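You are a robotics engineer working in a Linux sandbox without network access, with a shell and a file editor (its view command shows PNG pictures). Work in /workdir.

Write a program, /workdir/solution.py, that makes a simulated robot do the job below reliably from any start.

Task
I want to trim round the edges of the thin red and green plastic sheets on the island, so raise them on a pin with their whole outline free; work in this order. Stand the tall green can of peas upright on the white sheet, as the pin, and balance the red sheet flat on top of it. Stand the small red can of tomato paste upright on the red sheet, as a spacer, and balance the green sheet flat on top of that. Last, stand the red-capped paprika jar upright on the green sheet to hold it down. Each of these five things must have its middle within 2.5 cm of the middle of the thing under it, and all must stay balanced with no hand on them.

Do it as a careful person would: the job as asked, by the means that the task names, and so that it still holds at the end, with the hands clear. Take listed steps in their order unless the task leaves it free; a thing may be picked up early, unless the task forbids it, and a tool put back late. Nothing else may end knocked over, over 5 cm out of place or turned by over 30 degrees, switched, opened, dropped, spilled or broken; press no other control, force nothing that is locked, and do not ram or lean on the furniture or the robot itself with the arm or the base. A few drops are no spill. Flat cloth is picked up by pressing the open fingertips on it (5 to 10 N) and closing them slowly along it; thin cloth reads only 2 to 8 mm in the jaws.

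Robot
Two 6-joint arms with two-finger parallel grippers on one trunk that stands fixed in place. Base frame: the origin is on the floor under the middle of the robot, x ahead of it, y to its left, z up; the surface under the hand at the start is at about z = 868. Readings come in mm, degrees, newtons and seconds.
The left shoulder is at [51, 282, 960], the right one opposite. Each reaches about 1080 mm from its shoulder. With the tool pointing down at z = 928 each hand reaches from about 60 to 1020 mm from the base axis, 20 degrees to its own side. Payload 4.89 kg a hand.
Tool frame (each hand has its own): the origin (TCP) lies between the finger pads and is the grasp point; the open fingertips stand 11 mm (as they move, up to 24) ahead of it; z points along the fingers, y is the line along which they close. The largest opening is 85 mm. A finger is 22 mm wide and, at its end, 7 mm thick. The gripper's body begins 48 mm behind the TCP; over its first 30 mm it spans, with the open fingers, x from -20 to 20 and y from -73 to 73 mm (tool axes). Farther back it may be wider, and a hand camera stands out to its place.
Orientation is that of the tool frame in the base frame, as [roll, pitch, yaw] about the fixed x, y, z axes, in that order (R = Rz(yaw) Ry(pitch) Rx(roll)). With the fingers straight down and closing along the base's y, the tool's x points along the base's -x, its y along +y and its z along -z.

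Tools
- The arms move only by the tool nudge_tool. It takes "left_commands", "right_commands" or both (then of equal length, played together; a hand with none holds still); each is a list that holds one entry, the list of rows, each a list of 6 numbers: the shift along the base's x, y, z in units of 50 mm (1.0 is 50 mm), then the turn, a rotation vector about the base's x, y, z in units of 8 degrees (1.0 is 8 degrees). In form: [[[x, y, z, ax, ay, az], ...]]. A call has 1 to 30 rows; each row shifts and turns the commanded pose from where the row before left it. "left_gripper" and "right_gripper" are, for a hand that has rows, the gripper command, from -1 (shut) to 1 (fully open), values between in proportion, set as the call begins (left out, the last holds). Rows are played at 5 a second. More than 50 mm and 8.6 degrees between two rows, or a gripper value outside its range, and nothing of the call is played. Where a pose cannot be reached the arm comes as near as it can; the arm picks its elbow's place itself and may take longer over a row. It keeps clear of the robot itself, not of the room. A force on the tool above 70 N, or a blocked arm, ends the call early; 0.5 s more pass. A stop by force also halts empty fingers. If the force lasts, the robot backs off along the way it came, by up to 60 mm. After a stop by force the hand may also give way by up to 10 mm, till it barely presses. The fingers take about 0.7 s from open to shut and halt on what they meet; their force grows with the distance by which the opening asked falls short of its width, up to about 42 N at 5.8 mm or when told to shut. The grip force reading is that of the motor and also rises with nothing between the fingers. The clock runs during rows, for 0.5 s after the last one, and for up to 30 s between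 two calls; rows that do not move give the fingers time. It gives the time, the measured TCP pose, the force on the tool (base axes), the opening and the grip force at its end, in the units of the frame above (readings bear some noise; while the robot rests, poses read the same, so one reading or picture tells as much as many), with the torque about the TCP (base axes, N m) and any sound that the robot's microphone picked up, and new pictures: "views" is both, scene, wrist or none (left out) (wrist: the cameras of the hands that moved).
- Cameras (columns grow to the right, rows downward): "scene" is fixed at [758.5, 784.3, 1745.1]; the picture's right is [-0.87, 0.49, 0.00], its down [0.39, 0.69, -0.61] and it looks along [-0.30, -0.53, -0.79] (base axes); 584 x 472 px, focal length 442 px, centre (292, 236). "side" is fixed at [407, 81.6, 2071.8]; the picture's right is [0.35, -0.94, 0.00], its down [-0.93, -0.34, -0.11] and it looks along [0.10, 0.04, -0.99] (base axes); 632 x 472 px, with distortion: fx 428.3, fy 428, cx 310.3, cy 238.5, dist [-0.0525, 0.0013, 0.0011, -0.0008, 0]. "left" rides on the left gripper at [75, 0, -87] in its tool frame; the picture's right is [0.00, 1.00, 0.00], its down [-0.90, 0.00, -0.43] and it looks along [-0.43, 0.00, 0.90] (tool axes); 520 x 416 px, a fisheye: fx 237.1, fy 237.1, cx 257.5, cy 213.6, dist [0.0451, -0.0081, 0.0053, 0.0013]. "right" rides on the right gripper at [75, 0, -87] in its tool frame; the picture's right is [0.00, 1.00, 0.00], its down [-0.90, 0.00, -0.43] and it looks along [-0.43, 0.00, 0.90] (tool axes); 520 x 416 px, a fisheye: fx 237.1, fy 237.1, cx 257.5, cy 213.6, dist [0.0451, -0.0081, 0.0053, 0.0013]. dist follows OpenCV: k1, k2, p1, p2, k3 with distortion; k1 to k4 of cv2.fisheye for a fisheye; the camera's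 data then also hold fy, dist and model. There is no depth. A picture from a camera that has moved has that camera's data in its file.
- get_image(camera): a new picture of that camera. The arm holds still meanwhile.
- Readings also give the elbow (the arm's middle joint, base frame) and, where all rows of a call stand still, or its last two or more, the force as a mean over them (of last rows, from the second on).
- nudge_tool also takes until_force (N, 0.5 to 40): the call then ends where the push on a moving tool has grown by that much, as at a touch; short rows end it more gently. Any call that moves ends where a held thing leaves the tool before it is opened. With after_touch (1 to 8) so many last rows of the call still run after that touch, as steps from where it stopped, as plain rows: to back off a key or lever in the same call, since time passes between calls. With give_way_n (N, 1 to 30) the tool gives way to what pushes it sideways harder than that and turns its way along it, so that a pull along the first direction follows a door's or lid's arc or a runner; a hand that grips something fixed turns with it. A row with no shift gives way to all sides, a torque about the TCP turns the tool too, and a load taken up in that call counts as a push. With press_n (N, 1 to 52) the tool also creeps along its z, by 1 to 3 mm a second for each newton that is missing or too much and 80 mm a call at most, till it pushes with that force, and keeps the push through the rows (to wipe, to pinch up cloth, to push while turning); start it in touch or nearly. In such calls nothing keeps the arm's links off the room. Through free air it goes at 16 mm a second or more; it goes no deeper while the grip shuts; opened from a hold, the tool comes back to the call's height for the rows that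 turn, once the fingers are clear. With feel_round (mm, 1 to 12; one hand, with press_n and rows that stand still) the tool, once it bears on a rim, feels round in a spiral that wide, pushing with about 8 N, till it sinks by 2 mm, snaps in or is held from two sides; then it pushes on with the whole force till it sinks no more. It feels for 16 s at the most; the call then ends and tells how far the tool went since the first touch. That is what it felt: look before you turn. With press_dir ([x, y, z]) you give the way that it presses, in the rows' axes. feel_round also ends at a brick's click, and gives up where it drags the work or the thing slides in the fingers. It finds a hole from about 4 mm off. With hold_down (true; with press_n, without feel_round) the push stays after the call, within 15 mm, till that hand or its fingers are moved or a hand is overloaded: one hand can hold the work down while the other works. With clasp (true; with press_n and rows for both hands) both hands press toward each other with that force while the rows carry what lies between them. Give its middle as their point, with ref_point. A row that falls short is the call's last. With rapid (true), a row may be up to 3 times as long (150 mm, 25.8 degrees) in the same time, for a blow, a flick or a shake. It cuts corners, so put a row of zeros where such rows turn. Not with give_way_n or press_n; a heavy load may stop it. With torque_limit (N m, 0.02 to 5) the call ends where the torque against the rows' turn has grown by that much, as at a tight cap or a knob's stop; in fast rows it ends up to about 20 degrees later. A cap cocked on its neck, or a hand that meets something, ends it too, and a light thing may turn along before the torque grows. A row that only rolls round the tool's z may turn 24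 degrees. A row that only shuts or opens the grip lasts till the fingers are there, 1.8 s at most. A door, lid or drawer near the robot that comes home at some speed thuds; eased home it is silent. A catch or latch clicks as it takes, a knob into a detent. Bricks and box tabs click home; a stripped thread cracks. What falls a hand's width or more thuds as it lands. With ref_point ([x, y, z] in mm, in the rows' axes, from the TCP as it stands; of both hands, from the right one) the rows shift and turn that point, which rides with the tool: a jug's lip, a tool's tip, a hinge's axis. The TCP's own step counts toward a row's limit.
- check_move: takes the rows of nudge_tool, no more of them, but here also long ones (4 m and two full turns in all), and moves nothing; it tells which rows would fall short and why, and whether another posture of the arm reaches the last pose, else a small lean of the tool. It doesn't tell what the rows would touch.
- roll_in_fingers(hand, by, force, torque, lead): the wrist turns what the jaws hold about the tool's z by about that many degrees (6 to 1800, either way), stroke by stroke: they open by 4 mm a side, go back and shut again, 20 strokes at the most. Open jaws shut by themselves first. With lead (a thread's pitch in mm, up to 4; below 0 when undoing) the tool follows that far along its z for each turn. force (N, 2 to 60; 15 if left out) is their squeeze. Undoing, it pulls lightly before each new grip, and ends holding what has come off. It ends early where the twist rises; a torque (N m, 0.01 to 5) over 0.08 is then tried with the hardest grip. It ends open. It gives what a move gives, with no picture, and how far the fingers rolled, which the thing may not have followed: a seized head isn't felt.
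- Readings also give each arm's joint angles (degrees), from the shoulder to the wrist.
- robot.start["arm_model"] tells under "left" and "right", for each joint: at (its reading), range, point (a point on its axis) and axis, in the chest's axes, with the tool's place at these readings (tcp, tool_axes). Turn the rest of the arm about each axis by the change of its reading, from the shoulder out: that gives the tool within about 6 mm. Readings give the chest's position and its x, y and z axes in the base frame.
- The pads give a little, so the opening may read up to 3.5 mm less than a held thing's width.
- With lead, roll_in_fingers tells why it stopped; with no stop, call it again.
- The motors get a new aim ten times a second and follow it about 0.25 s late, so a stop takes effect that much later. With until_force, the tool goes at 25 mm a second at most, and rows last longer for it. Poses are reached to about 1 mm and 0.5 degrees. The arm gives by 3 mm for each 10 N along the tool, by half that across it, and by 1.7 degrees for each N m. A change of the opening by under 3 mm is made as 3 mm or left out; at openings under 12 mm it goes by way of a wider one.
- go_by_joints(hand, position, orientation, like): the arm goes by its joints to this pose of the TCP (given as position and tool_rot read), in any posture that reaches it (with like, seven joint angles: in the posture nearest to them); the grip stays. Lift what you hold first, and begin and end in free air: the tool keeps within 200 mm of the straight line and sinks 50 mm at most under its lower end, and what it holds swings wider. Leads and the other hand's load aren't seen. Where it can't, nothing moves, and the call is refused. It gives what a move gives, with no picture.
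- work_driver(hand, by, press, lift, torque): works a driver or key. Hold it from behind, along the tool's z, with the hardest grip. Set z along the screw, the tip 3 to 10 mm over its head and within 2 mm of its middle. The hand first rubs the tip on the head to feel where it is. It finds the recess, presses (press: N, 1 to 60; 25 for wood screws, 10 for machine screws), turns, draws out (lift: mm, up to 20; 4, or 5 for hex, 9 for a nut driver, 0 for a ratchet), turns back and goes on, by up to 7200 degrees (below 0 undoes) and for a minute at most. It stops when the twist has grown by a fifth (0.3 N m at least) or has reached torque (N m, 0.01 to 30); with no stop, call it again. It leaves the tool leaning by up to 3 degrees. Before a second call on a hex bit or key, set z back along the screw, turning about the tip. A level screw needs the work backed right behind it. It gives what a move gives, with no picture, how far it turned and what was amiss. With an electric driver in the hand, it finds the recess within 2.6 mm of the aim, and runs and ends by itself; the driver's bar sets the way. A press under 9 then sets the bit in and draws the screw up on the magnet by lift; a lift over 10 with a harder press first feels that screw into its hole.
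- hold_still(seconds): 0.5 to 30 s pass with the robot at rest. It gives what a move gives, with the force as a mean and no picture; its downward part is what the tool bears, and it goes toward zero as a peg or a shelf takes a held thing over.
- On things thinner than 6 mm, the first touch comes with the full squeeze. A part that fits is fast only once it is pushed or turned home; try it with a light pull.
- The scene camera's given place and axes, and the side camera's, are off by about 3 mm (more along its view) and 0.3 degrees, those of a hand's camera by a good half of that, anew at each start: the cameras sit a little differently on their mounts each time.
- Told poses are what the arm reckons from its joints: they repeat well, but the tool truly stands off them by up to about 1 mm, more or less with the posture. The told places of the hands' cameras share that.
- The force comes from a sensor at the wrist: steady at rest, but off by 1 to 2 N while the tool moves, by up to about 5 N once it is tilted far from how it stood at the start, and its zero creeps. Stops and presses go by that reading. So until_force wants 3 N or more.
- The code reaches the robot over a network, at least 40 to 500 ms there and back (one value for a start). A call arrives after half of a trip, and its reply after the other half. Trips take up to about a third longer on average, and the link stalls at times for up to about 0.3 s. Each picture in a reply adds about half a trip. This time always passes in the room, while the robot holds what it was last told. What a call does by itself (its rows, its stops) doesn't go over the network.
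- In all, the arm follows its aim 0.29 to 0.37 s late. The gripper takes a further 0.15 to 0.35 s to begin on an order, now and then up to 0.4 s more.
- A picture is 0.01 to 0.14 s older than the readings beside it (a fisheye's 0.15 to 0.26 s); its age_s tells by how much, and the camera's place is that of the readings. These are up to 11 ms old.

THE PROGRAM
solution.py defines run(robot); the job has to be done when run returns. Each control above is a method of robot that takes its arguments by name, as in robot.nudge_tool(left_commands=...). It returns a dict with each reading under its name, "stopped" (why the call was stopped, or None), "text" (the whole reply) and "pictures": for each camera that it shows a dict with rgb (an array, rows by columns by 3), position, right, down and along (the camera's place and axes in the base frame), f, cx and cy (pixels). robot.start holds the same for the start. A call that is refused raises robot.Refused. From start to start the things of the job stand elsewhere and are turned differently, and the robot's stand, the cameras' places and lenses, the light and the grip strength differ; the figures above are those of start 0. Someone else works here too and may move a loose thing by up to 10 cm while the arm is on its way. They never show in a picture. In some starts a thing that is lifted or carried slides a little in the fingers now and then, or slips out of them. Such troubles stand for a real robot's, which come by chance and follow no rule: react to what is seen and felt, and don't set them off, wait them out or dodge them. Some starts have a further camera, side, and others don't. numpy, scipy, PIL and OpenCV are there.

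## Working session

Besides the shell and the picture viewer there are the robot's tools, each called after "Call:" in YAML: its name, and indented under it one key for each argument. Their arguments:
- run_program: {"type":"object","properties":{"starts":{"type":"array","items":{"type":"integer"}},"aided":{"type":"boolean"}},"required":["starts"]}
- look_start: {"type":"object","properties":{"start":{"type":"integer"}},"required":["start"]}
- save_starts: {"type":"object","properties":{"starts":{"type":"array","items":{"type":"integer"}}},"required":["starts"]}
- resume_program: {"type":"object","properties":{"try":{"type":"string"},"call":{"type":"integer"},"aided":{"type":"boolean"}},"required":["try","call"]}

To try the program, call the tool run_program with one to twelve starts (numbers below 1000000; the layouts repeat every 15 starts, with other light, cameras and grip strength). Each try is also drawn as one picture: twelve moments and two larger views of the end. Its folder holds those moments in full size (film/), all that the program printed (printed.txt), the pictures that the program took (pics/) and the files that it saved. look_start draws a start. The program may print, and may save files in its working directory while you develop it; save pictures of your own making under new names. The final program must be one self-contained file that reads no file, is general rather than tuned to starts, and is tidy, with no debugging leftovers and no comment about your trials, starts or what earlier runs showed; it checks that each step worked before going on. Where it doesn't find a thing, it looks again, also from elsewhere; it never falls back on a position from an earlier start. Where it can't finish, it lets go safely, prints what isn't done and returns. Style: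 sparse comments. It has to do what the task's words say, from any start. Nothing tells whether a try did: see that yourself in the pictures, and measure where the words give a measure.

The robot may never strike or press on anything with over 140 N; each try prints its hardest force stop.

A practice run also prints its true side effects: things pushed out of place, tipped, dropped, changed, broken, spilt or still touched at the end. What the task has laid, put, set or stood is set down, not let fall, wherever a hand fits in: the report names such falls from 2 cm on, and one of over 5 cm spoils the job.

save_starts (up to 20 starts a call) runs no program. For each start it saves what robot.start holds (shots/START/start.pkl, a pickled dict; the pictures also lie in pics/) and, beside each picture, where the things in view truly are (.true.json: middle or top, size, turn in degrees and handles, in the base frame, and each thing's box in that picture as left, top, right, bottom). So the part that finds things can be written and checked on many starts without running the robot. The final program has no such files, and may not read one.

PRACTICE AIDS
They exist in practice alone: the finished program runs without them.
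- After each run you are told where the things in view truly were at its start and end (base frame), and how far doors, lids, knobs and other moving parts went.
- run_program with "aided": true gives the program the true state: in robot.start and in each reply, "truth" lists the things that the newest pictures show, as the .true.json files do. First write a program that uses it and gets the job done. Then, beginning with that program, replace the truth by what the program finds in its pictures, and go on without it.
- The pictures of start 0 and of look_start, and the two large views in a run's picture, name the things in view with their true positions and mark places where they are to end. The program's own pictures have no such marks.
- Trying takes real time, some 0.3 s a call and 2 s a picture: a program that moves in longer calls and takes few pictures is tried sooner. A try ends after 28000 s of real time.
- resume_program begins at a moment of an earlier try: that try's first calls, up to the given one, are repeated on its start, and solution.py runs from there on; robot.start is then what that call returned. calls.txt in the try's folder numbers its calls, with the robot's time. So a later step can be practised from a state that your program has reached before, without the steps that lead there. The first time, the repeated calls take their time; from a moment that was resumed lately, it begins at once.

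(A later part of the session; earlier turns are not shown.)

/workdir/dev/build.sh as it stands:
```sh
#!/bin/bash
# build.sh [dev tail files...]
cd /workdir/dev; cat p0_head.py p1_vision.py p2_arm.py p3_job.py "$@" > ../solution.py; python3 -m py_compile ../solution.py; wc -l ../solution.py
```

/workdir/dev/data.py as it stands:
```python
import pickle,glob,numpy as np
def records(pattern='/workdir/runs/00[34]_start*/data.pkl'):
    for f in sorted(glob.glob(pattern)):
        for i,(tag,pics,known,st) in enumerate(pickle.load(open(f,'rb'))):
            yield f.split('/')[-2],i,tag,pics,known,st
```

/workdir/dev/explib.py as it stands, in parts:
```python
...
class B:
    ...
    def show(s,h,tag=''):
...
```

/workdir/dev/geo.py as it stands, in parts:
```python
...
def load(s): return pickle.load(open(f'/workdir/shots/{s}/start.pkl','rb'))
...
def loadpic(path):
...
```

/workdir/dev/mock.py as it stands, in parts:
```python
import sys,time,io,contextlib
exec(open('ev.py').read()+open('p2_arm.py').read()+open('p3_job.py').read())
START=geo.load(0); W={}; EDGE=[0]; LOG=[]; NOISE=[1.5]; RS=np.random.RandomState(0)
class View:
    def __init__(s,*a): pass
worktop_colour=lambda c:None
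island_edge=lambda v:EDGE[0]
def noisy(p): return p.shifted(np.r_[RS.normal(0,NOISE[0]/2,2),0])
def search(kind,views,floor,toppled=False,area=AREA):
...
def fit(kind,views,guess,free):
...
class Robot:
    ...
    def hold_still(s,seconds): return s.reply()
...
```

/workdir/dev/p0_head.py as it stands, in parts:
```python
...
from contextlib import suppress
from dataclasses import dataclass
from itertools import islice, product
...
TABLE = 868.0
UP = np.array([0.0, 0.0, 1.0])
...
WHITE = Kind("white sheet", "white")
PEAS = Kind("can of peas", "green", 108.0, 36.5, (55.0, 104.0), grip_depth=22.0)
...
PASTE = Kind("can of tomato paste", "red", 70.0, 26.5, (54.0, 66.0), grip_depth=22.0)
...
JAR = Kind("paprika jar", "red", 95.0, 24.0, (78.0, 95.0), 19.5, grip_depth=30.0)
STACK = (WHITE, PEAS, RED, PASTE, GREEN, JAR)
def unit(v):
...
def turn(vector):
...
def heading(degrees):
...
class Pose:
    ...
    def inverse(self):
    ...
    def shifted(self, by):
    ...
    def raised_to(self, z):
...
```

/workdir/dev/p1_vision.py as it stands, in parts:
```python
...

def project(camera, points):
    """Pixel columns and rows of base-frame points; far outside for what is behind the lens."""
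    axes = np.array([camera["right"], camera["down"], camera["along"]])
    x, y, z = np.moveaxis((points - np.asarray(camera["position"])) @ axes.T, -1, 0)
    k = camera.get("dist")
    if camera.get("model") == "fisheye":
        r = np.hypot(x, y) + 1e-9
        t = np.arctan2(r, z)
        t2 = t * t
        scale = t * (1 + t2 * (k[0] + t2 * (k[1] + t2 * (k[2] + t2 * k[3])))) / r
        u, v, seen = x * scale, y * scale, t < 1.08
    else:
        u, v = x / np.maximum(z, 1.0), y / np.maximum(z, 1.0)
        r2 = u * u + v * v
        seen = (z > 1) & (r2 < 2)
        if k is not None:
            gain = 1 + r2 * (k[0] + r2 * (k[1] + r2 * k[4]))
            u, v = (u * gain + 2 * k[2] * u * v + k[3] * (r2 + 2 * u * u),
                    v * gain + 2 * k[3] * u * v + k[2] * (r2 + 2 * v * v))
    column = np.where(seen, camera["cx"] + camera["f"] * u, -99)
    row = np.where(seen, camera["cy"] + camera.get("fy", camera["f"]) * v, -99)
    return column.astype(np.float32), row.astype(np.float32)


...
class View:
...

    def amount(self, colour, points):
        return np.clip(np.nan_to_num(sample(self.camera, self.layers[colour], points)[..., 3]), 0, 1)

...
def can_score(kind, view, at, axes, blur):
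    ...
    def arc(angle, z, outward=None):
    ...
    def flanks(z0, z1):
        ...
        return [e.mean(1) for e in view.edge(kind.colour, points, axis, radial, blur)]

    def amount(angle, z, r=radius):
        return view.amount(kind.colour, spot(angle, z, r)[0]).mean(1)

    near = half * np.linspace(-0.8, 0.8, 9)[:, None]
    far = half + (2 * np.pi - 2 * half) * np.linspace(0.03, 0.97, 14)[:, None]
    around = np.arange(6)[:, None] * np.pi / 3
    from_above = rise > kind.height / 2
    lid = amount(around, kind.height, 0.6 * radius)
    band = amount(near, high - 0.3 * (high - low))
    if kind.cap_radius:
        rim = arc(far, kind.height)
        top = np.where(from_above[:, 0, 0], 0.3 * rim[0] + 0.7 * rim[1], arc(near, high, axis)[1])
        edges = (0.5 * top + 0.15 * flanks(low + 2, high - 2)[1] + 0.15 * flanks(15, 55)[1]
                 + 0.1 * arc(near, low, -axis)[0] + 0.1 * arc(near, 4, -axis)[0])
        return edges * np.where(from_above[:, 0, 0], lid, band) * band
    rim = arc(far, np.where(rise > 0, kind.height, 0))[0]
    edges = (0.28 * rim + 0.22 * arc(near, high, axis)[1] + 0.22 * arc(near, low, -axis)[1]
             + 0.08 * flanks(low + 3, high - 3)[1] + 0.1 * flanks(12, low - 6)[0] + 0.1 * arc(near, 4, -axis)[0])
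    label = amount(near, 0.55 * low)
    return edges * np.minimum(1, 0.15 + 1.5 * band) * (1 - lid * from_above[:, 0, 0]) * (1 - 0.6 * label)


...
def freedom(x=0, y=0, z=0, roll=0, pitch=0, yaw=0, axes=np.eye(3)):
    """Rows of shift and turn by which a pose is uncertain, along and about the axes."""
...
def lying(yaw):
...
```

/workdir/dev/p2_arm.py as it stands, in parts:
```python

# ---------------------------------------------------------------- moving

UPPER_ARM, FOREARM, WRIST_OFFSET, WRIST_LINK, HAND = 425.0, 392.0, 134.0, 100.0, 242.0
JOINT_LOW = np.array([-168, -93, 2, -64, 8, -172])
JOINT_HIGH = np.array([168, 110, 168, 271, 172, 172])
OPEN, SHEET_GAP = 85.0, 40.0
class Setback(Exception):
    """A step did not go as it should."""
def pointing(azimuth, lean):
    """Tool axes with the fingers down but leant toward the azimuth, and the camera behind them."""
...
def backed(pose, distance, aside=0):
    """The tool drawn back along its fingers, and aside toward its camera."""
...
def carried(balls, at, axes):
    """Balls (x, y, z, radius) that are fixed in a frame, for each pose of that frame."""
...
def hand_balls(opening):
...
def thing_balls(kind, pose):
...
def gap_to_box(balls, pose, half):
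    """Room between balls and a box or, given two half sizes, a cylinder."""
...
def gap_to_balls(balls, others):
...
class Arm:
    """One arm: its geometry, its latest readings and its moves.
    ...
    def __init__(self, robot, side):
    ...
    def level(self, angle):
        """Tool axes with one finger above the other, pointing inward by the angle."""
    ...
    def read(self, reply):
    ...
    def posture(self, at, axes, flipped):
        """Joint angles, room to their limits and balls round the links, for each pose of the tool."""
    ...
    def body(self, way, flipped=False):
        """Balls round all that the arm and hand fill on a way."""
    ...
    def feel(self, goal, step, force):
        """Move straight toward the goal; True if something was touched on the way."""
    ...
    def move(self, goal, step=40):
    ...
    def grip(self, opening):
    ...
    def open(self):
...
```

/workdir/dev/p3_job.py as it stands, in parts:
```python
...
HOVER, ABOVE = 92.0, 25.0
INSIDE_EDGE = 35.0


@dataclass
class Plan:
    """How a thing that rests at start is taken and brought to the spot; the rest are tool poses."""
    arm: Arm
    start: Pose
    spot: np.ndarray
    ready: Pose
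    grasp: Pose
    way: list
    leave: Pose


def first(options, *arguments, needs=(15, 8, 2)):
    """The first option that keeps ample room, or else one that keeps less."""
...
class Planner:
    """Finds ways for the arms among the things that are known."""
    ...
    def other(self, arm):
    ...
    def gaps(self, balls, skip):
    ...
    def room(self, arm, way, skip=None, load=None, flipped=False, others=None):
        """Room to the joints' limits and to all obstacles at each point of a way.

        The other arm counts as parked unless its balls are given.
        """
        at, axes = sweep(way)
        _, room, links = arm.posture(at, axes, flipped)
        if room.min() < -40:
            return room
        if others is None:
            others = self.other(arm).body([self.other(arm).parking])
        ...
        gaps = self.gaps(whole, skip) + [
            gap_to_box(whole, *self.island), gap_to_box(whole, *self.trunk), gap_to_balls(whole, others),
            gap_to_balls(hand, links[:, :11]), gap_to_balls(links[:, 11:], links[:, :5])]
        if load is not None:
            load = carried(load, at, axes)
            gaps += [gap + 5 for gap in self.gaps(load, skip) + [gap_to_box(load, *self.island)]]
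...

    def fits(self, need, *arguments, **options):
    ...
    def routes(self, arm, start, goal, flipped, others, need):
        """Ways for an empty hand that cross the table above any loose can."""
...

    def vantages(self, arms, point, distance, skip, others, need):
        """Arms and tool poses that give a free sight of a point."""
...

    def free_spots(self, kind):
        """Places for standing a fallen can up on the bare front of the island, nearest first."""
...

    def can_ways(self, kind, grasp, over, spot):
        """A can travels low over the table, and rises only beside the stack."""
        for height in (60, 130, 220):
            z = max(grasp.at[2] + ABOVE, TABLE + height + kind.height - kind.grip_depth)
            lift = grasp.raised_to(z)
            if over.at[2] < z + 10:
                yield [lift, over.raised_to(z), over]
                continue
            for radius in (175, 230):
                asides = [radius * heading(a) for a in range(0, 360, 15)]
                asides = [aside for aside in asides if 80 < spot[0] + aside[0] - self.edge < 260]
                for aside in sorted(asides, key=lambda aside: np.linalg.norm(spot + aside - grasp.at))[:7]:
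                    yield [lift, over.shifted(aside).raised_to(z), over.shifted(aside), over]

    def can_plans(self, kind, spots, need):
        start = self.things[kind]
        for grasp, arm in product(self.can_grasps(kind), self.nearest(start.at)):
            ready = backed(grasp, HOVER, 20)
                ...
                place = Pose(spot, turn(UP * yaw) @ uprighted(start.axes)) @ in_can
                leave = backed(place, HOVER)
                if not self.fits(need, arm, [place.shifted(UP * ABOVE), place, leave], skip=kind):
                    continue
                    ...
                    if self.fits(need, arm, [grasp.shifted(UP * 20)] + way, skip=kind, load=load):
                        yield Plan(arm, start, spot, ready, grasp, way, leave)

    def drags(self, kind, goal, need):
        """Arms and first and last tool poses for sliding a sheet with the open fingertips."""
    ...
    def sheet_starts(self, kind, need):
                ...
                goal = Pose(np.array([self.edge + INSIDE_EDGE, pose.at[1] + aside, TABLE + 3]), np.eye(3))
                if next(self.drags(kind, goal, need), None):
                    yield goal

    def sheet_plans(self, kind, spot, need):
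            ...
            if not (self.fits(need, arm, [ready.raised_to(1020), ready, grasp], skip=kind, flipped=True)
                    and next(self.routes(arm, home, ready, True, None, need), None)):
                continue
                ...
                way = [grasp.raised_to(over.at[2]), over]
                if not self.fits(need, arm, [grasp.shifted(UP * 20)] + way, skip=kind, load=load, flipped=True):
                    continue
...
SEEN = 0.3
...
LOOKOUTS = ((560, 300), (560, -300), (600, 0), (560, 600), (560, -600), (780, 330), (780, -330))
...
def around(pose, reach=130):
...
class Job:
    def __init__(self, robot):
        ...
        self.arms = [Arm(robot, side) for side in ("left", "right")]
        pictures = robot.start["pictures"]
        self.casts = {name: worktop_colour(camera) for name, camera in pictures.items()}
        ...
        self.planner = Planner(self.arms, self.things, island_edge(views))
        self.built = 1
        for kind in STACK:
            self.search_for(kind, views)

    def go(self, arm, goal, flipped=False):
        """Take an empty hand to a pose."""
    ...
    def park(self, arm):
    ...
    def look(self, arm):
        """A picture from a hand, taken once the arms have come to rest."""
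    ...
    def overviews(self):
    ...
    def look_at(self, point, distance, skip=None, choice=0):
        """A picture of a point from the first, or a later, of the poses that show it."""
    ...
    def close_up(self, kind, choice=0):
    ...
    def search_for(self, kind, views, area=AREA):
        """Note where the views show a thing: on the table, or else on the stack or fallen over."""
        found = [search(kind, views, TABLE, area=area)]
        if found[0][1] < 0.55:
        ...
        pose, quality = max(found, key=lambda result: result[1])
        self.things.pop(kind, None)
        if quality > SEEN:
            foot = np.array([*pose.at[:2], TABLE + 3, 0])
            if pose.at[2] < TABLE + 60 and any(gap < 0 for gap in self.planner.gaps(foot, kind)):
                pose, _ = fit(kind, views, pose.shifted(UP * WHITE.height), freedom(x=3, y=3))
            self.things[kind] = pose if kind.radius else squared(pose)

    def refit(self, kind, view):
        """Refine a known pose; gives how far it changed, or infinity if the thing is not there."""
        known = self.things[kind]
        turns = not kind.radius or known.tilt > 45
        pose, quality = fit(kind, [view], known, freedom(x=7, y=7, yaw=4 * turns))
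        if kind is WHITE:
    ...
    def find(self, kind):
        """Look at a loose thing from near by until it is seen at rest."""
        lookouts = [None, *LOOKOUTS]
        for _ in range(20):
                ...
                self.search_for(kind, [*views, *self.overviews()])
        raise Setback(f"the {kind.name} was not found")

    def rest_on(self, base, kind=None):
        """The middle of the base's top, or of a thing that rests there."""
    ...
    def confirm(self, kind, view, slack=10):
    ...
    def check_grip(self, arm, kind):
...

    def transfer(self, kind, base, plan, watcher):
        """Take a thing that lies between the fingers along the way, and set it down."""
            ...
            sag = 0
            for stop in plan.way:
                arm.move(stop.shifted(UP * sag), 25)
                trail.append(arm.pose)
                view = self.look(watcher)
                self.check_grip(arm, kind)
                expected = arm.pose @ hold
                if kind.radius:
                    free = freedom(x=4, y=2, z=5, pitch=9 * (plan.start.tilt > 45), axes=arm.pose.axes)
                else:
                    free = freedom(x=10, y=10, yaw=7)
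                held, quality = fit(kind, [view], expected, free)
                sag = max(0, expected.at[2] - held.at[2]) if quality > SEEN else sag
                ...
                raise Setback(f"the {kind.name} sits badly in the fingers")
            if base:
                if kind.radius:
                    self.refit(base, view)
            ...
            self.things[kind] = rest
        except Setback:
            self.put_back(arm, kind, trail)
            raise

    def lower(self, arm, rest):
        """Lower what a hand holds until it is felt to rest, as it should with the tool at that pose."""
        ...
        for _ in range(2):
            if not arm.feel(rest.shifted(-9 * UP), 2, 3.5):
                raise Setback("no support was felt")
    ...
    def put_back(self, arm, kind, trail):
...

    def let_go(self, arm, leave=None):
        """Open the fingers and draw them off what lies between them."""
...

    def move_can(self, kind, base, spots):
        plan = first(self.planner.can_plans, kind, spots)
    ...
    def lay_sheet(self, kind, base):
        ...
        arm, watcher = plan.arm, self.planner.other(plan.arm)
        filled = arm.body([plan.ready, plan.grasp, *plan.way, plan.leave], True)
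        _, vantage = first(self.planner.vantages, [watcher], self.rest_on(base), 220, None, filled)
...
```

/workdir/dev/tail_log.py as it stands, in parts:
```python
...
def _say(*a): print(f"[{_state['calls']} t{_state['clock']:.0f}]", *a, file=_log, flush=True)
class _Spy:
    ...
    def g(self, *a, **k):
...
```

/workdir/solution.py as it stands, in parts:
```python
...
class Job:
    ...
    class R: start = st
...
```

Call:
resume_program:
  try: "006_start13"
  call: 102

```text
start 13: the program ran to its end; ended at 164 s after 6 calls; force stops 0; side effects: none; picture: runs/007_start13/film.png
truly, at the start (base frame, mm): tin middle [660.0, 150.0, 922.0], turned 0.0 degrees; pot stand middle [511.0, -195.0, 871.0], turned 149.0 degrees; pot stand middle [532.0, 273.0, 871.0], turned 0.0 degrees; tin middle [612.0, 598.0, 903.0], turned -130.0 degrees; pot stand middle [525.0, -428.0, 871.0], turned 0.0 degrees; spice jar middle [682.0, -364.0, 915.0], turned 96.0 degrees; walnut middle [764.0, 241.0, 883.0], turned 12.0 degrees; walnut middle [767.0, 189.0, 886.0], turned 4.0 degrees
truly, at the end (base frame, mm): tin middle [510.0, -196.0, 928.0], turned 0.0 degrees; pot stand middle [511.0, -195.0, 871.0], turned 150.0 degrees; pot stand middle [510.0, -195.0, 985.0], turned -30.0 degrees; tin middle [612.0, 598.0, 903.0], turned -130.0 degrees; pot stand middle [525.0, -428.0, 871.0], turned 0.0 degrees; spice jar middle [682.0, -364.0, 915.0], turned 96.0 degrees; ball of mince middle [794.0, -180.0, 895.0], turned -96.0 degrees; ball of mince middle [816.0, -233.0, 895.0], turned 82.0 degrees; plate middle [820.0, -200.0, 879.0], turned 0.0 degrees
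truly, parts that move: nut cracker lever turns from 0 (shut) to 62 (open) degrees: -0 at the start, -0 to -0 on the way, -0 at the end; bowl cupboard left door turns from 0 (shut) to 105 (open) degrees: 0 at the start, 0 to 0 on the way, 0 at the end
[ 410. -200.  985.] [14.7, -16.0, 0.0, 152.8, 47.2, -92.5, -90.0] 1
-50 every row is in reach
   joint [33. 35. 38. 41. 45. 49.] hand [ 98. 107. 118. 130. 136. 134.] wrist [ 45.  55.  67.  80.  94. 110.] [ 41.  -8. 147.  50. 119. -90.]
-20 right hand would fall short: row 5, 6, 7, 8, 9, 10, 11, 12 (row 5: the arm would meet the robot's body; short by 10.0 mm and 0.0 degrees; another posture of the arm reaches the last pose)
   joint [29. 29. 29. 30. 31. 33.] hand [85. 82. 81. 83. 86. 91.] wrist [31. 29. 29. 32. 37. 45.] [ 37. -17. 153.  47. 115. -90.]
12 right hand would fall short: row 2, 3, 4, 5, 6, 7, 8, 9, 10, 11, 12 (row 2: the arm would meet the robot's body; short by 10.0 mm and 0.0 degrees; no clear posture reaches the last pose from here; it does with the tool turned by [0.0, 0.0, -15.0] degrees about the base axes)
   joint [26. 23. 19. 10.  3. -2.] hand [71. 53. 35. 18.  3. -9.] wrist [ 18.  -1. -18. -35. -50. -61.] [ 18. -34. 160.  36.  96. -90.]
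30 right hand would fall short: row 2, 3, 4, 5, 6, 7, 8, 9, 10, 11, 12 (row 2: the arm would meet the robot's body; short by 10.0 mm and 0.0 degrees; no clear posture reaches the last pose from here; it does with the tool turned by [-4.0, 21.0, -21.0] degrees about the base axes)
   joint [ 25.  20.   5. -10. -24. -37.] hand [ 66.  39.   8. -40. -62. -58.] wrist [ 12. -14. -44. -86. -90. -81.] [ -9. -56. 163.  17.  69. -90.]
45 right hand would fall short: row 1, 2, 3, 4, 5, 6, 7, 8, 9, 10, 11, 12 (row 1: the arm would meet the robot's body; short by 4.0 mm and 0.0 degrees; no clear posture reaches the last pose from here; it does with the tool turned by [0.0, 0.0, -30.0] degrees about the base axes)
   joint [ 25.  18.  -1. -21. -39. -58.] hand [ 63.  32.  -9. -64. -66. -58.] wrist [  9. -21. -59. -92. -79. -63.] [-27. -67. 163.   7.  51. -90.]
70 right hand would fall short: row 1, 2, 3, 4, 5, 6, 7, 8, 9, 10, 11, 12 (row 1: the arm would meet the robot's body; short by 4.0 mm and 0.0 degrees; no clear posture reaches the last pose from here; it does with the tool turned by [0.0, 0.0, -30.0] degrees about the base axes)
   joint [ 25.  18.  -1. -19. -37. -55.] hand [ 63.  32.  -9. -66. -76. -80.] wrist [ 10. -20. -57. -92. -81. -66.] [-42. -67. 163.   7.  35. -89.]
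```

```bash
cd /workdir/dev && cat > tail_probe.py <<'E'


def run(robot):
    import pickle, re
    job = Job(robot); L, R = job.arms; out = []; rs = np.random.RandomState(0)
    def probe(a, o, n):
        for _ in range(n):
            d = unit(rs.normal(size=3) * (1, 1, 0.5) + (-0.7, 0, -0.2)) * 12; w = UP * rs.normal() * 0.9
            if not a.flipped: w = w + rs.normal(size=3) * 0.7
            t = robot.check_move(**{a.side + "_commands": [[[*(d / 50), *(w / 8)]] * 30]})["text"]
            out.append((a.side, a.flipped, a.pose.at, a.pose.axes, d, w, o.pose.at, o.pose.axes, t))
    job.park(L); job.park(R); probe(R, L, 20)
    job.go(R, Pose(np.array([330., -200, 1040]), pointing(0, 0))); probe(R, L, 40)
    job.go(R, Pose(np.array([420., 60, 1150]), pointing(20, 20))); probe(R, L, 30)
    for at, ang in (((400, -100, 1210), 54), ((420, -100, 1090), 42), ((450, -180, 1040), 30), ((400, 100, 900), 42), ((360, 330, 900), 54), ((400, 380, 1060), 54)):
        job.go(R, Pose(np.array(at, float), R.level(ang)), True); probe(R, L, 45)
    job.go(L, Pose(np.array([560., 160, 1230]), pointing(0, 0))); probe(R, L, 45)
    pickle.dump(out, open("probe.pkl", "wb"))
E
./build.sh tail_probe.py
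```

```text
996 ../solution.py
```

Call:
run_program:
  starts: [0]

```text
start 0: the program ran to its end; ended at 149 s after 422 calls; force stops 0; side effects: none; picture: runs/008_start0/film.png
truly, at the start (base frame, mm): tin middle [570.0, 147.0, 922.0], turned -92.0 degrees; pot stand middle [631.0, -4.0, 871.0], turned 178.0 degrees; pot stand middle [592.0, 293.0, 871.0], turned 0.0 degrees; tin middle [576.0, 604.0, 903.0], turned -178.0 degrees; pot stand middle [648.0, -208.0, 871.0], turned 0.0 degrees; spice jar middle [617.0, -509.0, 915.0], turned -92.0 degrees
truly, at the end (base frame, mm): tin middle [570.0, 147.0, 922.0], turned -92.0 degrees; pot stand middle [631.0, -4.0, 871.0], turned 178.0 degrees; pot stand middle [592.0, 293.0, 871.0], turned 0.0 degrees; tin middle [576.0, 604.0, 903.0], turned -178.0 degrees; pot stand middle [648.0, -208.0, 871.0], turned 0.0 degrees; spice jar middle [617.0, -509.0, 915.0], turned -92.0 degrees
```

```bash
cd /workdir/dev && cat > t6.py <<'E'
exec(open('mock.py').read().split("if __name__")[0])
import pickle,re
from collections import defaultdict
r=Robot(); L,R=[Arm(r,s) for s in('left','right')]; pl=Planner([L,R],{},500)
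G=defaultdict(list); okmin=defaultdict(list)
for side,fl,at0,ax0,d,w,oat,oax,t in pickle.load(open('../runs/008_start0/probe.pkl','rb')):
    k=np.arange(1,31)[:,None]; at=at0+d*k; axes=turn(w*k)@ax0
    q,room,links=R.posture(at,axes,fl); others=L.body([Pose(oat,oax)]); hand=carried(hand_balls(40 if fl else 85),at,axes); whole=np.hstack([links[:,2:],hand])
    c=dict(joint=room,trunk=gap_to_box(whole,*pl.trunk).min(1),other=gap_to_balls(whole,others).min(1),hand=gap_to_balls(hand,links[:,:11]).min(1),wrist=gap_to_balls(links[:,11:],links[:,:5]).min(1))
    m=re.search(r'\(row (\d+): ([^;]*);',t); n=int(m[1])-1 if m else 30
    good=min(n,int(np.argmax(np.r_[room<0,True])))
    if good: 
        for key,v in c.items(): okmin[key].append(v[:good].min())
    if m and room[:n+1].min()>-5:
        key=min(c,key=lambda x:c[x][n]+(40 if x=='joint' and 'meet' in m[2] else 0)); G[(m[2][:40],key,fl)].append((round(c[key][n]),)+((tuple(map(int,q[n])),tuple(map(int,at[n]))) if c[key][n]>32 or key=='joint' else ()))
for k,v in G.items():
    v=sorted(v); print(k,[x[0] for x in v],[x[1:] for x in v if len(x)>1][-3:])
for k,v in okmin.items(): print('min while ok',k,np.sort(v)[:6].round())
E
python3 t6.py | cut -c1-420
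```

```text
("the arm would meet the robot's body", 'hand', False) [4, 5, 7, 9, 14, 14, 14, 19, 21] []
("the arm would meet the robot's body", 'wrist', False) [17, 18, 21, 31, 32] [((-49, -23, 159, 142, 86, -8), (322, -497, 838))]
("the arm would meet the robot's body", 'joint', False) [20] [((-36, -62, 134, 75, 107, 8), (187, -435, 1052))]
("the arm would meet the robot's body", 'trunk', False) [-8, -5, 94] [((72, -9, 84, 52, 127, 134), (171, -113, 1264))]
("the arm would meet the robot's body", 'other', False) [70, 84] [((83, 8, 103, 112, 123, 43), (121, 107, 1031)), ((82, 10, 112, 129, 136, 68), (169, 96, 1011))]
('the arm would meet the other arm', 'other', False) [-19, 43] [((81, 17, 73, 91, 143, 103), (210, 183, 1216))]
("the arm would meet the robot's body", 'joint', True) [23, 24, 24, 25, 25, 27, 28, 28, 35, 45, 52] [((90, -1, 110, 19, 154, -90), (138, 47, 1159)), ((94, 4, 121, 37, 149, -90), (99, 61, 1051)), ((81, 4, 111, 25, 145, -90), (203, 86, 1113))]
("the arm would meet the robot's body", 'other', True) [23, 35, 50, 50, 60, 60, 64, 77] [((80, 18, 117, 46, 145, -90), (215, 109, 980)), ((86, 19, 72, 2, 157, -90), (190, 197, 1249)), ((88, 15, 129, 54, 122, -90), (69, 123, 950))]
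("the arm would meet the robot's body", 'trunk', True) [-24, -23, -23, -22, -21, -21, -20, -20, -19, -19, -19, -19, -18, -18, -18, -17, -16, -16, -16, -16, -15, -15, -14, -13, -11, -10, -7, 5, 6, 7, 7, 8, 20, 24, 27, 36, 94, 94, 94] [((80, 1, 93, 4, 133, -90), (189, 142, 1250)), ((82, 0, 111, 21, 137, -90), (172, 101, 1141)), ((86, -3, 104, 11, 142, -90), (146, 79, 1211))]
("the arm would meet the robot's body", 'wrist', True) [-8, -8, 0, 2, 3, 4, 5, 5, 6, 6, 9, 12, 12, 13, 13, 14, 14, 15, 15, 17, 17, 18, 18, 18, 18, 21, 21, 22, 22, 22, 24, 25] []
('the arm would meet the other arm', 'other', True) [-17, -13, -10, -8, -8, -8, -6, -6, -6, -5, -4, -2, 0, 0, 0, 1, 1, 1, 1, 2, 3, 4, 5, 5, 6, 6, 7, 7, 8, 8, 8, 8, 9, 9, 9, 9, 10, 10, 10, 10, 11, 11, 11, 11, 12, 12, 14, 14, 14, 15, 15, 15, 17, 17, 17, 17, 18, 18, 20, 21, 21, 21, 21, 23, 25, 30, 30, 31] []
('the arm would meet the other arm', 'trunk', True) [-22, -1] []
min while ok joint [0. 0. 0. 0. 0. 0.]
min while ok trunk [-23. -15. -14. -14. -14. -13.]
min while ok other [-7. -6. -6. -1.  2.  3.]
min while ok hand [19. 19. 20. 23. 24. 24.]
min while ok wrist [ 8.  9. 11. 13. 13. 15.]
```

```bash
cd /workdir/dev && cat > t7.py <<'E'
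exec(open('t6.py').read().split("G=default")[0])
B=[];OK=[]
for side,fl,at0,ax0,d,w,oat,oax,t in pickle.load(open('../runs/008_start0/probe.pkl','rb')):
    k=np.arange(1,31)[:,None]; at=at0+d*k; axes=turn(w*k)@ax0
    q,room,links=R.posture(at,axes,fl); hand=carried(hand_balls(40 if fl else 85),at,axes); whole=np.hstack([links[:,2:],hand])
    m=re.search(r'\(row (\d+): ([^;]*);',t); n=int(m[1])-1 if m else 30
    good=min(n,int(np.argmax(np.r_[room<0,True]))); OK+=list(whole[:good])
    if m and 'body' in m[2] and room[:n+1].min()>-5 and gap_to_box(whole,*pl.trunk)[n].min()>0 and gap_to_balls(links[:,11:],links[:,:5])[n].min()>33 and gap_to_balls(hand,links[:,:11])[n].min()>25: B.append(whole[n])
B=np.array(B);OK=np.array(OK)
for x0 in(-60,-40,-20,0,20):
    f=lambda b:(np.hypot(b[...,0]-x0,b[...,1])-b[...,3]).min(1)
    print(x0,np.sort(f(B)).round(),'ok',np.sort(f(OK))[:3].round())
E
python3 t7.py
```

```text
-60 [-13. -10.  -9.  -4.  -3.  -1.  -0.  -0.   0.   3.   3.   4.   5.   6.   7.   7.   8.   9.  19.  20.  29.  39.  49.  61.  63.  67.  68.  70.  81.  90. 101. 113. 138. 157.] ok [-2. -2. -1.]
-40 [-33. -24. -22. -21. -18. -17. -16. -15. -14. -14. -11. -11.  -8.  -7.  -6.  -6.   0.   9.   9.  11.  12.  28.  29.  41.  45.  49.  63.  68.  70.  91.  97.  98. 130. 145.] ok [-22. -18. -16.]
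-20 [-50. -38. -38. -36. -35. -34. -34. -30. -27. -21. -19. -17. -14. -14. -13. -11.   0.   3.  10.  10.  13.  20.  21.  21.  27.  30.  51.  61.  61.  72.  85. 105. 124. 134.] ok [-42. -31. -31.]
0 [-49. -47. -44. -31. -31. -30. -29. -27. -27. -27. -26. -25. -24. -21. -21. -18.  -9.  -6.   1.   4.  11.  13.  14.  19.  23.  32.  36.  41.  55.  64.  73. 114. 120. 125.] ok [-49. -42. -41.]
20 [-48. -39. -37. -33. -32. -30. -27. -27. -27. -19. -19. -15. -14. -11. -10. -10.  -8.  -8.  -4.  -2.  -2.   1.  13.  22.  23.  24.  38.  38.  49.  63.  66. 119. 119. 125.] ok [-48. -45. -44.]
```

```bash
cd /workdir/dev && cat >> t7.py <<'E'
best=[]
for x0 in range(-140,100,10):
  for y0 in range(-100,101,10):
    f=lambda b:(np.hypot(b[...,0]-x0,b[...,1]-y0)-b[...,3]).min(1)
    o=np.sort(f(OK))[2]; best.append(((f(B)<o+20).sum(),x0,y0,round(o)))
print(sorted(best)[-4:]); _,x0,y0,o=max(best)
f=lambda b:(np.hypot(b[...,0]-x0,b[...,1]-y0)-b[...,3]).min(1)
for b in B[f(B)>o+20][:16]: print('W1',b[9,:3].round(),'W2',b[10,:3].round(),'C',b[11,:3].round(),'cam',b[-2,:3].round(),'body',b[-5,:3].round())
E
python3 t7.py | tail -17
```

```text
-40 [-33. -24. -22. -21. -18. -17. -16. -15. -14. -14. -11. -11.  -8.  -7.  -6.  -6.   0.   9.   9.  11.  12.  28.  29.  41.  45.  49.  63.  68.  70.  91.  97.  98. 130. 145.] ok [-22. -18. -16.]
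-20 [-50. -38. -38. -36. -35. -34. -34. -30. -27. -21. -19. -17. -14. -14. -13. -11.   0.   3.  10.  10.  13.  20.  21.  21.  27.  30.  51.  61.  61.  72.  85. 105. 124. 134.] ok [-42. -31. -31.]
0 [-49. -47. -44. -31. -31. -30. -29. -27. -27. -27. -26. -25. -24. -21. -21. -18.  -9.  -6.   1.   4.  11.  13.  14.  19.  23.  32.  36.  41.  55.  64.  73. 114. 120. 125.] ok [-49. -42. -41.]
20 [-48. -39. -37. -33. -32. -30. -27. -27. -27. -19. -19. -15. -14. -11. -10. -10.  -8.  -8.  -4.  -2.  -2.   1.  13.  22.  23.  24.  38.  38.  49.  63.  66. 119. 119. 125.] ok [-48. -45. -44.]
[(np.int64(22), -130, 30, 67), (np.int64(22), -130, 40, 68), (np.int64(22), -130, 50, 70), (np.int64(22), -120, 30, 58)]
W1 [ 153. -127. 1480.] W2 [  25.  -86. 1480.] C [  53.    2. 1441.] cam [  94.  -20. 1285.] body [ 120.  -63. 1341.]
W1 [ 296.  100. 1167.] W2 [ 174.  155. 1167.] C [ 174.  155. 1067.] cam [ 325.  218. 1067.] body [ 310.  144. 1067.]
W1 [ 197.   69. 1073.] W2 [  68.  105. 1073.] C [ 68. 105. 973.] cam [202. 198. 973.] body [204. 123. 973.]
W1 [  71. -261. 1160.] W2 [ -62. -252. 1160.] C [ -62. -250. 1060.] cam [  58. -140. 1061.] body [  70. -214. 1061.]
W1 [  56. -146. 1154.] W2 [ -78. -148. 1154.] C [ -78. -146. 1054.] cam [  31.  -25. 1055.] body [  50.  -97. 1055.]
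W1 [  15. -155. 1288.] W2 [-117. -178. 1288.] C [-117. -176. 1188.] cam [ -33.  -37. 1189.] body [  -0. -105. 1189.]
W1 [ 177.    6. 1168.] W2 [  48.   42. 1168.] C [  48.   42. 1068.] cam [ 183.  133. 1067.] body [ 184.   57. 1068.]
W1 [ 205.  -20. 1166.] W2 [  80.   26. 1166.] C [  80.   26. 1066.] cam [ 222.  106. 1066.] body [ 216.   30. 1066.]
W1 [154.  94. 958.] W2 [ 22. 118. 958.] C [ 22. 118. 858.] cam [115. 252. 857.] body [143. 182. 857.]
W1 [218.   8. 957.] W2 [ 92.  55. 957.] C [ 92.  55. 857.] cam [ 98. 218. 857.] body [160. 174. 858.]
W1 [151. -36. 960.] W2 [ 21.  -5. 960.] C [ 21.  -4. 860.] cam [ 83. 146. 860.] body [125.  84. 860.]
W1 [ 283.  320. 1184.] W2 [ 155.  358. 1184.] C [ 155.  358. 1084.] cam [ 221.  508. 1084.] body [ 262.  444. 1084.]
```

```bash
cd /workdir/dev && cat > show.py <<'E'
exec(open('ev.py').read())
from PIL import Image
def pic(run,name): return geo.loadpic(f'/workdir/runs/{run}/pics/{name}.png')
def overlay(cam,kind,pose,col=(0,255,255),img=None):
    img=cam['rgb'].copy() if img is None else img
    if kind.radius:
        rings=[(0,kind.radius),(kind.band[0],kind.cap_radius or kind.radius),(kind.height,kind.cap_radius or kind.radius)]
        P=np.array([pose.at+pose.axes@np.r_[r*heading(a)[:2],z-kind.height/2] for z,r in rings for a in range(0,360,8)])
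    else: P=np.array([pose.at+pose.axes@(x,y,3) for x,y in [(x,s*70) for s in(-1,1) for x in range(-110,111,8)]+[(s*110,y) for s in(-1,1) for y in range(-70,71,8)]])
    for u,v in zip(*project(cam,P)):
        if 0<=u<img.shape[1]-1 and 0<=v<img.shape[0]-1: img[int(v+.5),int(u+.5)]=col
    return img
def sheet(ims,path='/tmp/v.png'):
    h=max(i.shape[0] for i in ims); Image.fromarray(np.hstack([np.pad(i,((0,h-i.shape[0]),(0,0),(0,0))) for i in ims])).save(path)
E
python3 - <<'E'
exec(open('show.py').read())
import inspect; print(inspect.getsource(geo.loadpic))
a=pic('006_start11','179_right'); b=pic('006_start11','187_right')
sheet([cv2.resize(i[100:,110:410],None,fx=1.6,fy=1.6) for i in (overlay(a,JAR,Pose(np.array([829,-324,915.5]),np.eye(3))),overlay(b,JAR,Pose(np.array([828.5,-323,975.8]),np.eye(3))))])
E
```

```text
def loadpic(path):
    p=json.load(open(path.replace('.png','.json'))); p['rgb']=cv2.imread(path)[...,::-1].copy(); return p
```

View /tmp/v.png

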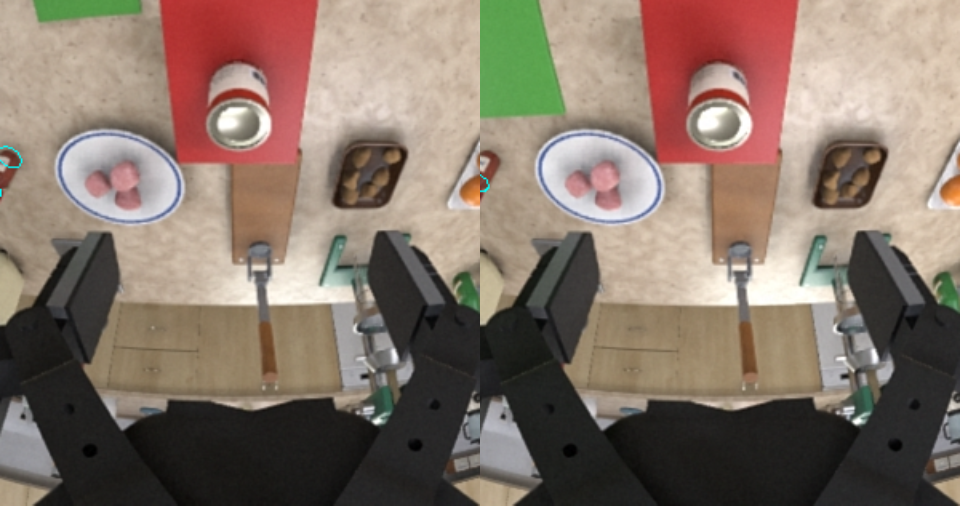

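```bash
cd /workdir/dev && cat >> show.py <<'E'
import glob,json
def pics(run,cam='*'):
    for f in sorted(glob.glob(f'/workdir/runs/{run}/pics/*_{cam}.png')): yield f.split('/')[-1][:-4],np.array(json.load(open(f[:-3]+'json'))['position'])
E
python3 - <<'E'
exec(open('show.py').read())
L=[(n,p) for n,p in pics('006_start11','right') if p[1]<-280 and p[0]>600][:6]; print(L)
a=pic('006_start11',L[3][0]); b=pic('006_start11',L[4][0])
sheet([cv2.resize(i[130:,110:410],None,fx=1.6,fy=1.6) for i in (overlay(a,JAR,Pose(np.array([829,-324,915.5]),np.eye(3))),overlay(b,JAR,Pose(np.array([828.5,-323,975.8]),np.eye(3))))])
E
```

```text
[('208_right', array([ 732.5, -326.6, 1120.3])), ('212_right', array([ 676.8, -321.8, 1069. ])), ('217_right', array([ 726.7, -321.8,  989.4])), ('221_right', array([ 728.5, -321.3, 1050. ])), ('261_right', array([ 734.4, -319.1, 1120.9])), ('265_right', array([ 679.1, -320.2, 1069.1]))]
```

View /tmp/v.png

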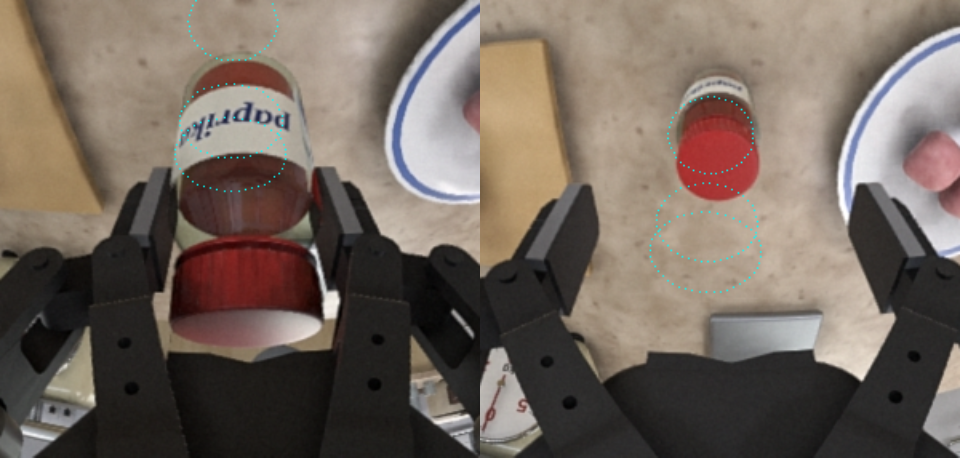

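```bash
cd /workdir/dev && cat > ed.py <<'E'
def edit(path,*pairs):
    s=open('/workdir/dev/'+path).read()
    for old,new in zip(pairs[::2],pairs[1::2]):
        if isinstance(old,tuple):
            i=s.index(old[0]); s=s[:i]+new+s[s.index(old[1],i):]
        else:
            assert s.count(old)==1,(s.count(old),old); s=s.replace(old,new)
    open('/workdir/dev/'+path,'w').write(s)
E
python3 - <<'E'
from ed import edit
edit('p0_head.py',"from dataclasses","from copy import copy\nfrom dataclasses")
edit('p1_vision.py',
'''    def amount(self, colour, points):''','''    def without(self, colour, clouds):
        """The same view, with the colour blanked out where these clouds of points show."""
        keep = np.ones(self.rgb.shape[:2], np.float32)
        for cloud in clouds:
            pixels = np.column_stack(project(self.camera, cloud))
            pixels = pixels[pixels[:, 0] != BEHIND]
            if len(pixels):
                cv2.fillConvexPoly(keep, cv2.convexHull(pixels.astype(np.int32)), 0)
        view = copy(self)
        view.layers = {colour: np.dstack([self.rgb, self.layers[colour][..., 3] * cv2.erode(keep, np.ones((9, 9)))])}
        return view

    def amount(self, colour, points):''',
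'''camera["f"] * u, -99)''','''camera["f"] * u, BEHIND)''',
'''camera["f"]) * v, -99)''','''camera["f"]) * v, BEHIND)''',
'''def project(camera, points):
    """Pixel columns and rows of base-frame points; far outside for what is behind the lens."""''','''BEHIND = -9999.0


def project(camera, points):
    """Pixel columns and rows of base-frame points."""''',
("    from_above = rise > kind.height / 2","    rim = arc(far, np.where(rise"),
'''    elevation = ((rise - kind.height / 2) / np.linalg.norm(sight, axis=-1, keepdims=True))[:, 0, 0]
    lid = amount(around, kind.height, 0.6 * radius)
    band = amount(near, high - 0.3 * (high - low))
    if kind.cap_radius:
        # At a low angle the top of the cap glares, and only its side shows red.
        steep = np.clip((elevation - 0.3) / 0.25, 0, 1)
        rim, brim = arc(far, kind.height), arc(near, high, axis)
        aslant = np.where(elevation > 0, 0.5 * rim[0] + 0.5 * brim[0], brim[1])
        top = steep * (0.3 * rim[0] + 0.7 * rim[1]) + (1 - steep) * aslant
        edges = (0.5 * top + 0.15 * flanks(low + 2, high - 2)[1] + 0.15 * flanks(15, 55)[1]
                 + 0.1 * arc(near, low, -axis)[0] + 0.1 * arc(near, 4, -axis)[0])
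        return edges * (steep * lid + (1 - steep) * band) * band
''',
"lid * from_above[:, 0, 0])","lid * (elevation > 0))")
edit('p2_arm.py',"271, 172, 172]","271, 146, 172]")
edit('p3_job.py',
("            gap_to_box(whole, *self.island)","        if load is not None"),
'''            gap_to_box(whole, *self.island), gap_to_box(whole, *self.trunk),
            gap_to_balls(whole, others) - SELF_MARGIN, gap_to_balls(hand, links[:, :11]) - SELF_MARGIN,
            gap_to_balls(links[:, 11:], links[:, :5]) - SELF_MARGIN]
''',
"INSIDE_EDGE = 35.0\n","INSIDE_EDGE = 35.0\nSELF_MARGIN = 24.0\n",
"    way: list\n    leave: Pose\n","    way: list\n",
'''    def vantages(''','''    def exits(self, arm, pose, kind, flipped, need):
        """Poses to which open fingers can be drawn off the thing between them."""
        if flipped:
            ends = [pose.shifted(turn(UP * yaw) @ pose.axes[:, 2] * -85) for yaw in (0, -20, 20, -40, 40, -60, 60)]
        else:
            ends = [backed(pose, distance) for distance in (HOVER, 65)]
        for end in ends:
            room = self.room(arm, [pose, end], skip=kind, flipped=flipped)
            if room.min() >= min(need, room[0] - 1) and room[-1] >= need and any(
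                    self.routes(arm, end, arm.home[flipped], flipped, None, need)):
                yield end

    def vantages(''',
'''                leave = backed(place, HOVER)
                if not self.fits(need, arm, [place.shifted(UP * ABOVE), place, leave], skip=kind):''',
'''                if not self.fits(need, arm, [place.shifted(UP * ABOVE), place, backed(place, HOVER)], skip=kind):''',
"yield Plan(arm, start, spot, ready, grasp, way, leave)\n\n    def drags","yield Plan(arm, start, spot, ready, grasp, way)\n\n    def drags",
("                if not self.fits(need, arm, [grasp.shifted(UP * 20)] + way, skip=kind, load=load, flipped=True):","\n\n# ------"),
'''                if (self.fits(need, arm, [grasp.shifted(UP * 20)] + way, skip=kind, load=load, flipped=True)
                        and self.fits(need, arm, [over, place], skip=kind, flipped=True)
                        and any(self.exits(arm, place, kind, True, need))):
                    yield Plan(arm, start, spot, ready, grasp, way)
''',
"and next(self.routes(arm, home, ready, True, None, need), None)):","and any(self.routes(arm, home, ready, True, None, need))):",
"if next(self.drags(kind, goal, need), None):","if any(self.drags(kind, goal, need)):",
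"        self.built = 1\n        for kind in STACK:","        self.built = 1\n        self.lookouts = list(LOOKOUTS)\n        for kind in sorted(STACK, key=lambda kind: -kind.height if kind.radius else -np.inf):",
("        found = [search(kind, views, TABLE, area=area)]","        if quality > SEEN:\n            foot"),
'''        self.things.pop(kind, None)
        alike = [thing_balls(other, pose)[:, :3] for other, pose in self.things.items() if other.colour == kind.colour]
        bare = [view.without(kind.colour, alike) for view in views]
        found = [search(kind, bare, TABLE, area=area)]
        if found[0][1] < 0.55:
            top = STACK[self.built - 1]
            if self.built > 1 and top in self.things and kind is STACK[self.built]:
                found.append(search(kind, views, self.rest_on(top)[2], area=around(self.things[top], 80)))
            if kind.radius:
                found.append(search(kind, bare, TABLE, toppled=True, area=area))
        pose, quality = max(found, key=lambda result: result[1])
''',
("        lookouts = [None, *LOOKOUTS]","        raise Setback(f\"the {kind.name} was not found"),
'''        lookouts = list(self.lookouts)
        for _ in range(20):
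            known = self.things.get(kind)
            try:
                if known:
                    self.search_for(kind, [self.close_up(kind)], around(known))
                elif lookouts:
                    view = self.look_at(np.array([*lookouts.pop(0), TABLE + 40]), 260)
                    self.search_for(kind, [view, *self.overviews()])
            except Setback:
                self.things.pop(kind, None)
            if known and kind in self.things and np.linalg.norm(self.things[kind].at - known.at) < 4:
                return
''',
("            sag = 0\n","            if base:\n"),
'''            sag = 0
            for stop in plan.way:
                arm.move(stop.shifted(UP * sag), 25)
                trail.append(arm.pose)
                view = self.look(watcher)
                self.check_grip(arm, kind)
                held, seen = self.in_hand(kind, plan, view, arm.pose @ hold)
                sag = max(0, (arm.pose @ hold).at[2] - held.at[2])
            if not seen and not kind.radius:
                raise Setback(f"the {kind.name} sits badly in the fingers")
''',
'''        except Setback:
            self.put_back(arm, kind, trail)
            raise
''','''        except Setback:
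            self.put_back(arm, kind, trail)
            self.lookouts = [arm.pose.at[:2], *LOOKOUTS]
            raise
''',
'''    def transfer(self''','''    def in_hand(self, kind, plan, view, expected):
        """The pose of a held thing, which may have slid in the fingers, and whether it was seen."""
        if kind.radius:
            free = freedom(x=4, y=2, z=5, pitch=9 * (plan.start.tilt > 45), axes=plan.arm.pose.axes)
        else:
            free = freedom(x=10, y=10, yaw=7)
        pose, quality = fit(kind, [view], expected, free)
        return (pose, True) if quality > 0.45 else (expected, False)

    def transfer(self''',
"rest.shifted(-9 * UP), 2, 3.5)","rest.shifted(-25 * UP), 2, 3.5)",
("    def let_go(","    def move_can("),
'''    def let_go(self, arm, kind):
        """Open the fingers and draw them off what lies between them."""
        arm.open()
        for _ in range(3):
            with suppress(Setback):
                return arm.move(first(self.planner.exits, arm, arm.pose, kind, arm.flipped), 15)

    def pick_and_place(self, kind, base, plan, watcher):
        arm = plan.arm
        grasp = self.things[kind] @ plan.start.inverse() @ plan.grasp
        try:
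            arm.move(backed(grasp, 60), 20)
            if arm.feel(grasp, 5, 6):
                raise Setback(f"the hand met something on its way to the {kind.name}")
            if kind.radius:
                self.confirm(kind, self.look(arm), 8)
            self.transfer(kind, base, plan, watcher)
        finally:
            self.let_go(arm, kind)

''',
"filled = arm.body([plan.ready, plan.grasp, *plan.way, plan.leave], True)","filled = arm.body([plan.ready, plan.grasp, *plan.way, backed(plan.way[-1], 85)], True)")
edit('mock.py',"    def __init__(s,*a): pass\n","    def __init__(s,*a): pass\n    def without(s,*a): return s\n")
E
time python3 mock.py real "range(15)" | sed 's/put //g; s/lean //g; s/Not done: [^.]*\.//g' | cut -c1-380;  time python3 mock.py rand "range(150)" 2>&1 | sed 's/put //g; s/lean //g; s/Not done: [^.]*\.//g' | cut -c1-380
```

```text
bad 0
4 FAIL 37.4s calls 171 rows 848  of peas l 0, drag, ed sheet r 90, to paste l 0, drag, en sheet l 90 |  Setback: no safe way was found (np.int64(450), [('ite sheet', 561, -151), ('red sheet', 559, 158), ('een sheet', 566, -423), ('n of peas', 626, 371), ('ato paste', 602, 534), ('prika jar', 704, -238)])
bad 1
real	0m8.373s
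user	0m8.119s
sys	0m0.142s

real	2m1.442s
user	1m53.399s
sys	0m0.886s
```

```bash
cd /workdir/dev && python3 - <<'E'
from ed import edit
edit('p3_job.py',
("    def can_ways(","    def can_plans("),
'''    def can_ways(self, kind, grasp, over, spot):
        """A can travels low over the table, and rises only beside the stack."""
        outward = unit((grasp.at - self.things[WHITE].at) * (1, 1, 0))
        for out, height in product((0, 80), (60, 130, 220)):
            z = max(grasp.at[2] + ABOVE, TABLE + height + kind.height - kind.grip_depth)
            way = [grasp.shifted(UP * 20), grasp.shifted(UP * 20 + out * outward)] if out else []
            way.append(grasp.shifted(out * outward).raised_to(z))
            if over.at[2] < z + 10:
                yield way + [over.raised_to(z), over]
                continue
            for radius in (175, 230):
                asides = [radius * heading(a) for a in range(0, 360, 15)]
                asides = [aside for aside in asides if 80 < spot[0] + aside[0] - self.edge < 260]
                for aside in sorted(asides, key=lambda aside: np.linalg.norm(spot + aside - grasp.at))[:7]:
                    yield way + [over.shifted(aside).raised_to(z), over.shifted(aside), over]

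''',
'''                if not self.fits(need, arm, [place.shifted(UP * ABOVE), place, backed(place, HOVER)], skip=kind):''',
'''                if not self.fits(need, arm, [place.shifted(UP * ABOVE), place, backed(place, HOVER)], skip=kind):''')
E
cat > tail_topple.py <<'E'


# dev: lay the cans down first, then do the job
_job_run = _run
_shots = []
def _prelude(robot):
    seed = int(abs(robot.start["left_position"][0] * 10 + robot.start["pictures"]["scene"]["position"][0] * 10)); rs = np.random.RandomState(seed)
    job = Job(robot); pl = job.planner
    for kind in (JAR, PASTE, PEAS):
        job.find(kind); up = job.things[kind]
        for spot in pl.free_spots(kind)[:10] * 4:
            h = rs.uniform(0, 360); L = Pose(np.array([*spot[:2], TABLE + kind.radius]), lying(h))
            if any(g.min() < 20 for g in pl.gaps(thing_balls(kind, L), kind)): continue
            job.things[kind] = L; plan = next(pl.can_plans(kind, [up.at], 8), None); job.things[kind] = up
            if plan and abs(180 - plan.grasp.tilt - 45) < 12: break
        else:
            print("not laid", kind.name); continue
        a = plan.arm; place = plan.way[-1].shifted(-UP * ABOVE)
        job.park(pl.other(a)); job.go(a, backed(place, HOVER))
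        try:
            job.confirm(kind, job.look(a), 6); a.feel(place, 5, 6); a.grip(0)
            for p in plan.way[::-1]: a.move(p, 25)
            a.move(plan.grasp.shifted(UP * 20), 15); job.lower(a, plan.grasp); job.things[kind] = L
            print("laid", kind.name, L.at, int(h))
        except Setback as e: print("prelude", str(e)[:50])
        job.let_go(a, kind)
    for a in job.arms: job.park(a)
    st = dict(robot.start); st.update(robot.hold_still(seconds=2)); st["pictures"] = {n: robot.get_image(camera=n)["pictures"][n] for n in job.casts}
    robot.start = st; _say("PRELUDE DONE")
def _run(robot):
    get = robot._r.get_image
    def get_image(camera):
        o = get(camera=camera); _state['calls'] += 1
        T = [t for t in o.get("truth") or [] if t["name"] in ("tin", "spice jar", "pot stand")]
        _shots.append((_state["calls"], camera, o["pictures"][camera], T)); return o
    robot.get_image = get_image
    first_pictures = robot.start["pictures"]
    try:
        _prelude(robot); _job_run(robot)
    finally: _pickle.dump((first_pictures, _shots), open("shots.pkl", "wb"))
E
python3 mock.py rand "[4]" v| cut -c1-200; ./build.sh tail_log.py tail_topple.py
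```

```text
4 OK 8.4s calls 155 rows 753 put  of peas l lean 0, drag, put ed sheet r lean 90, put to paste l lean 0, drag, put en sheet l lean 90, put rika jar r lean 60 |  
bad 0
1095 ../solution.py
```

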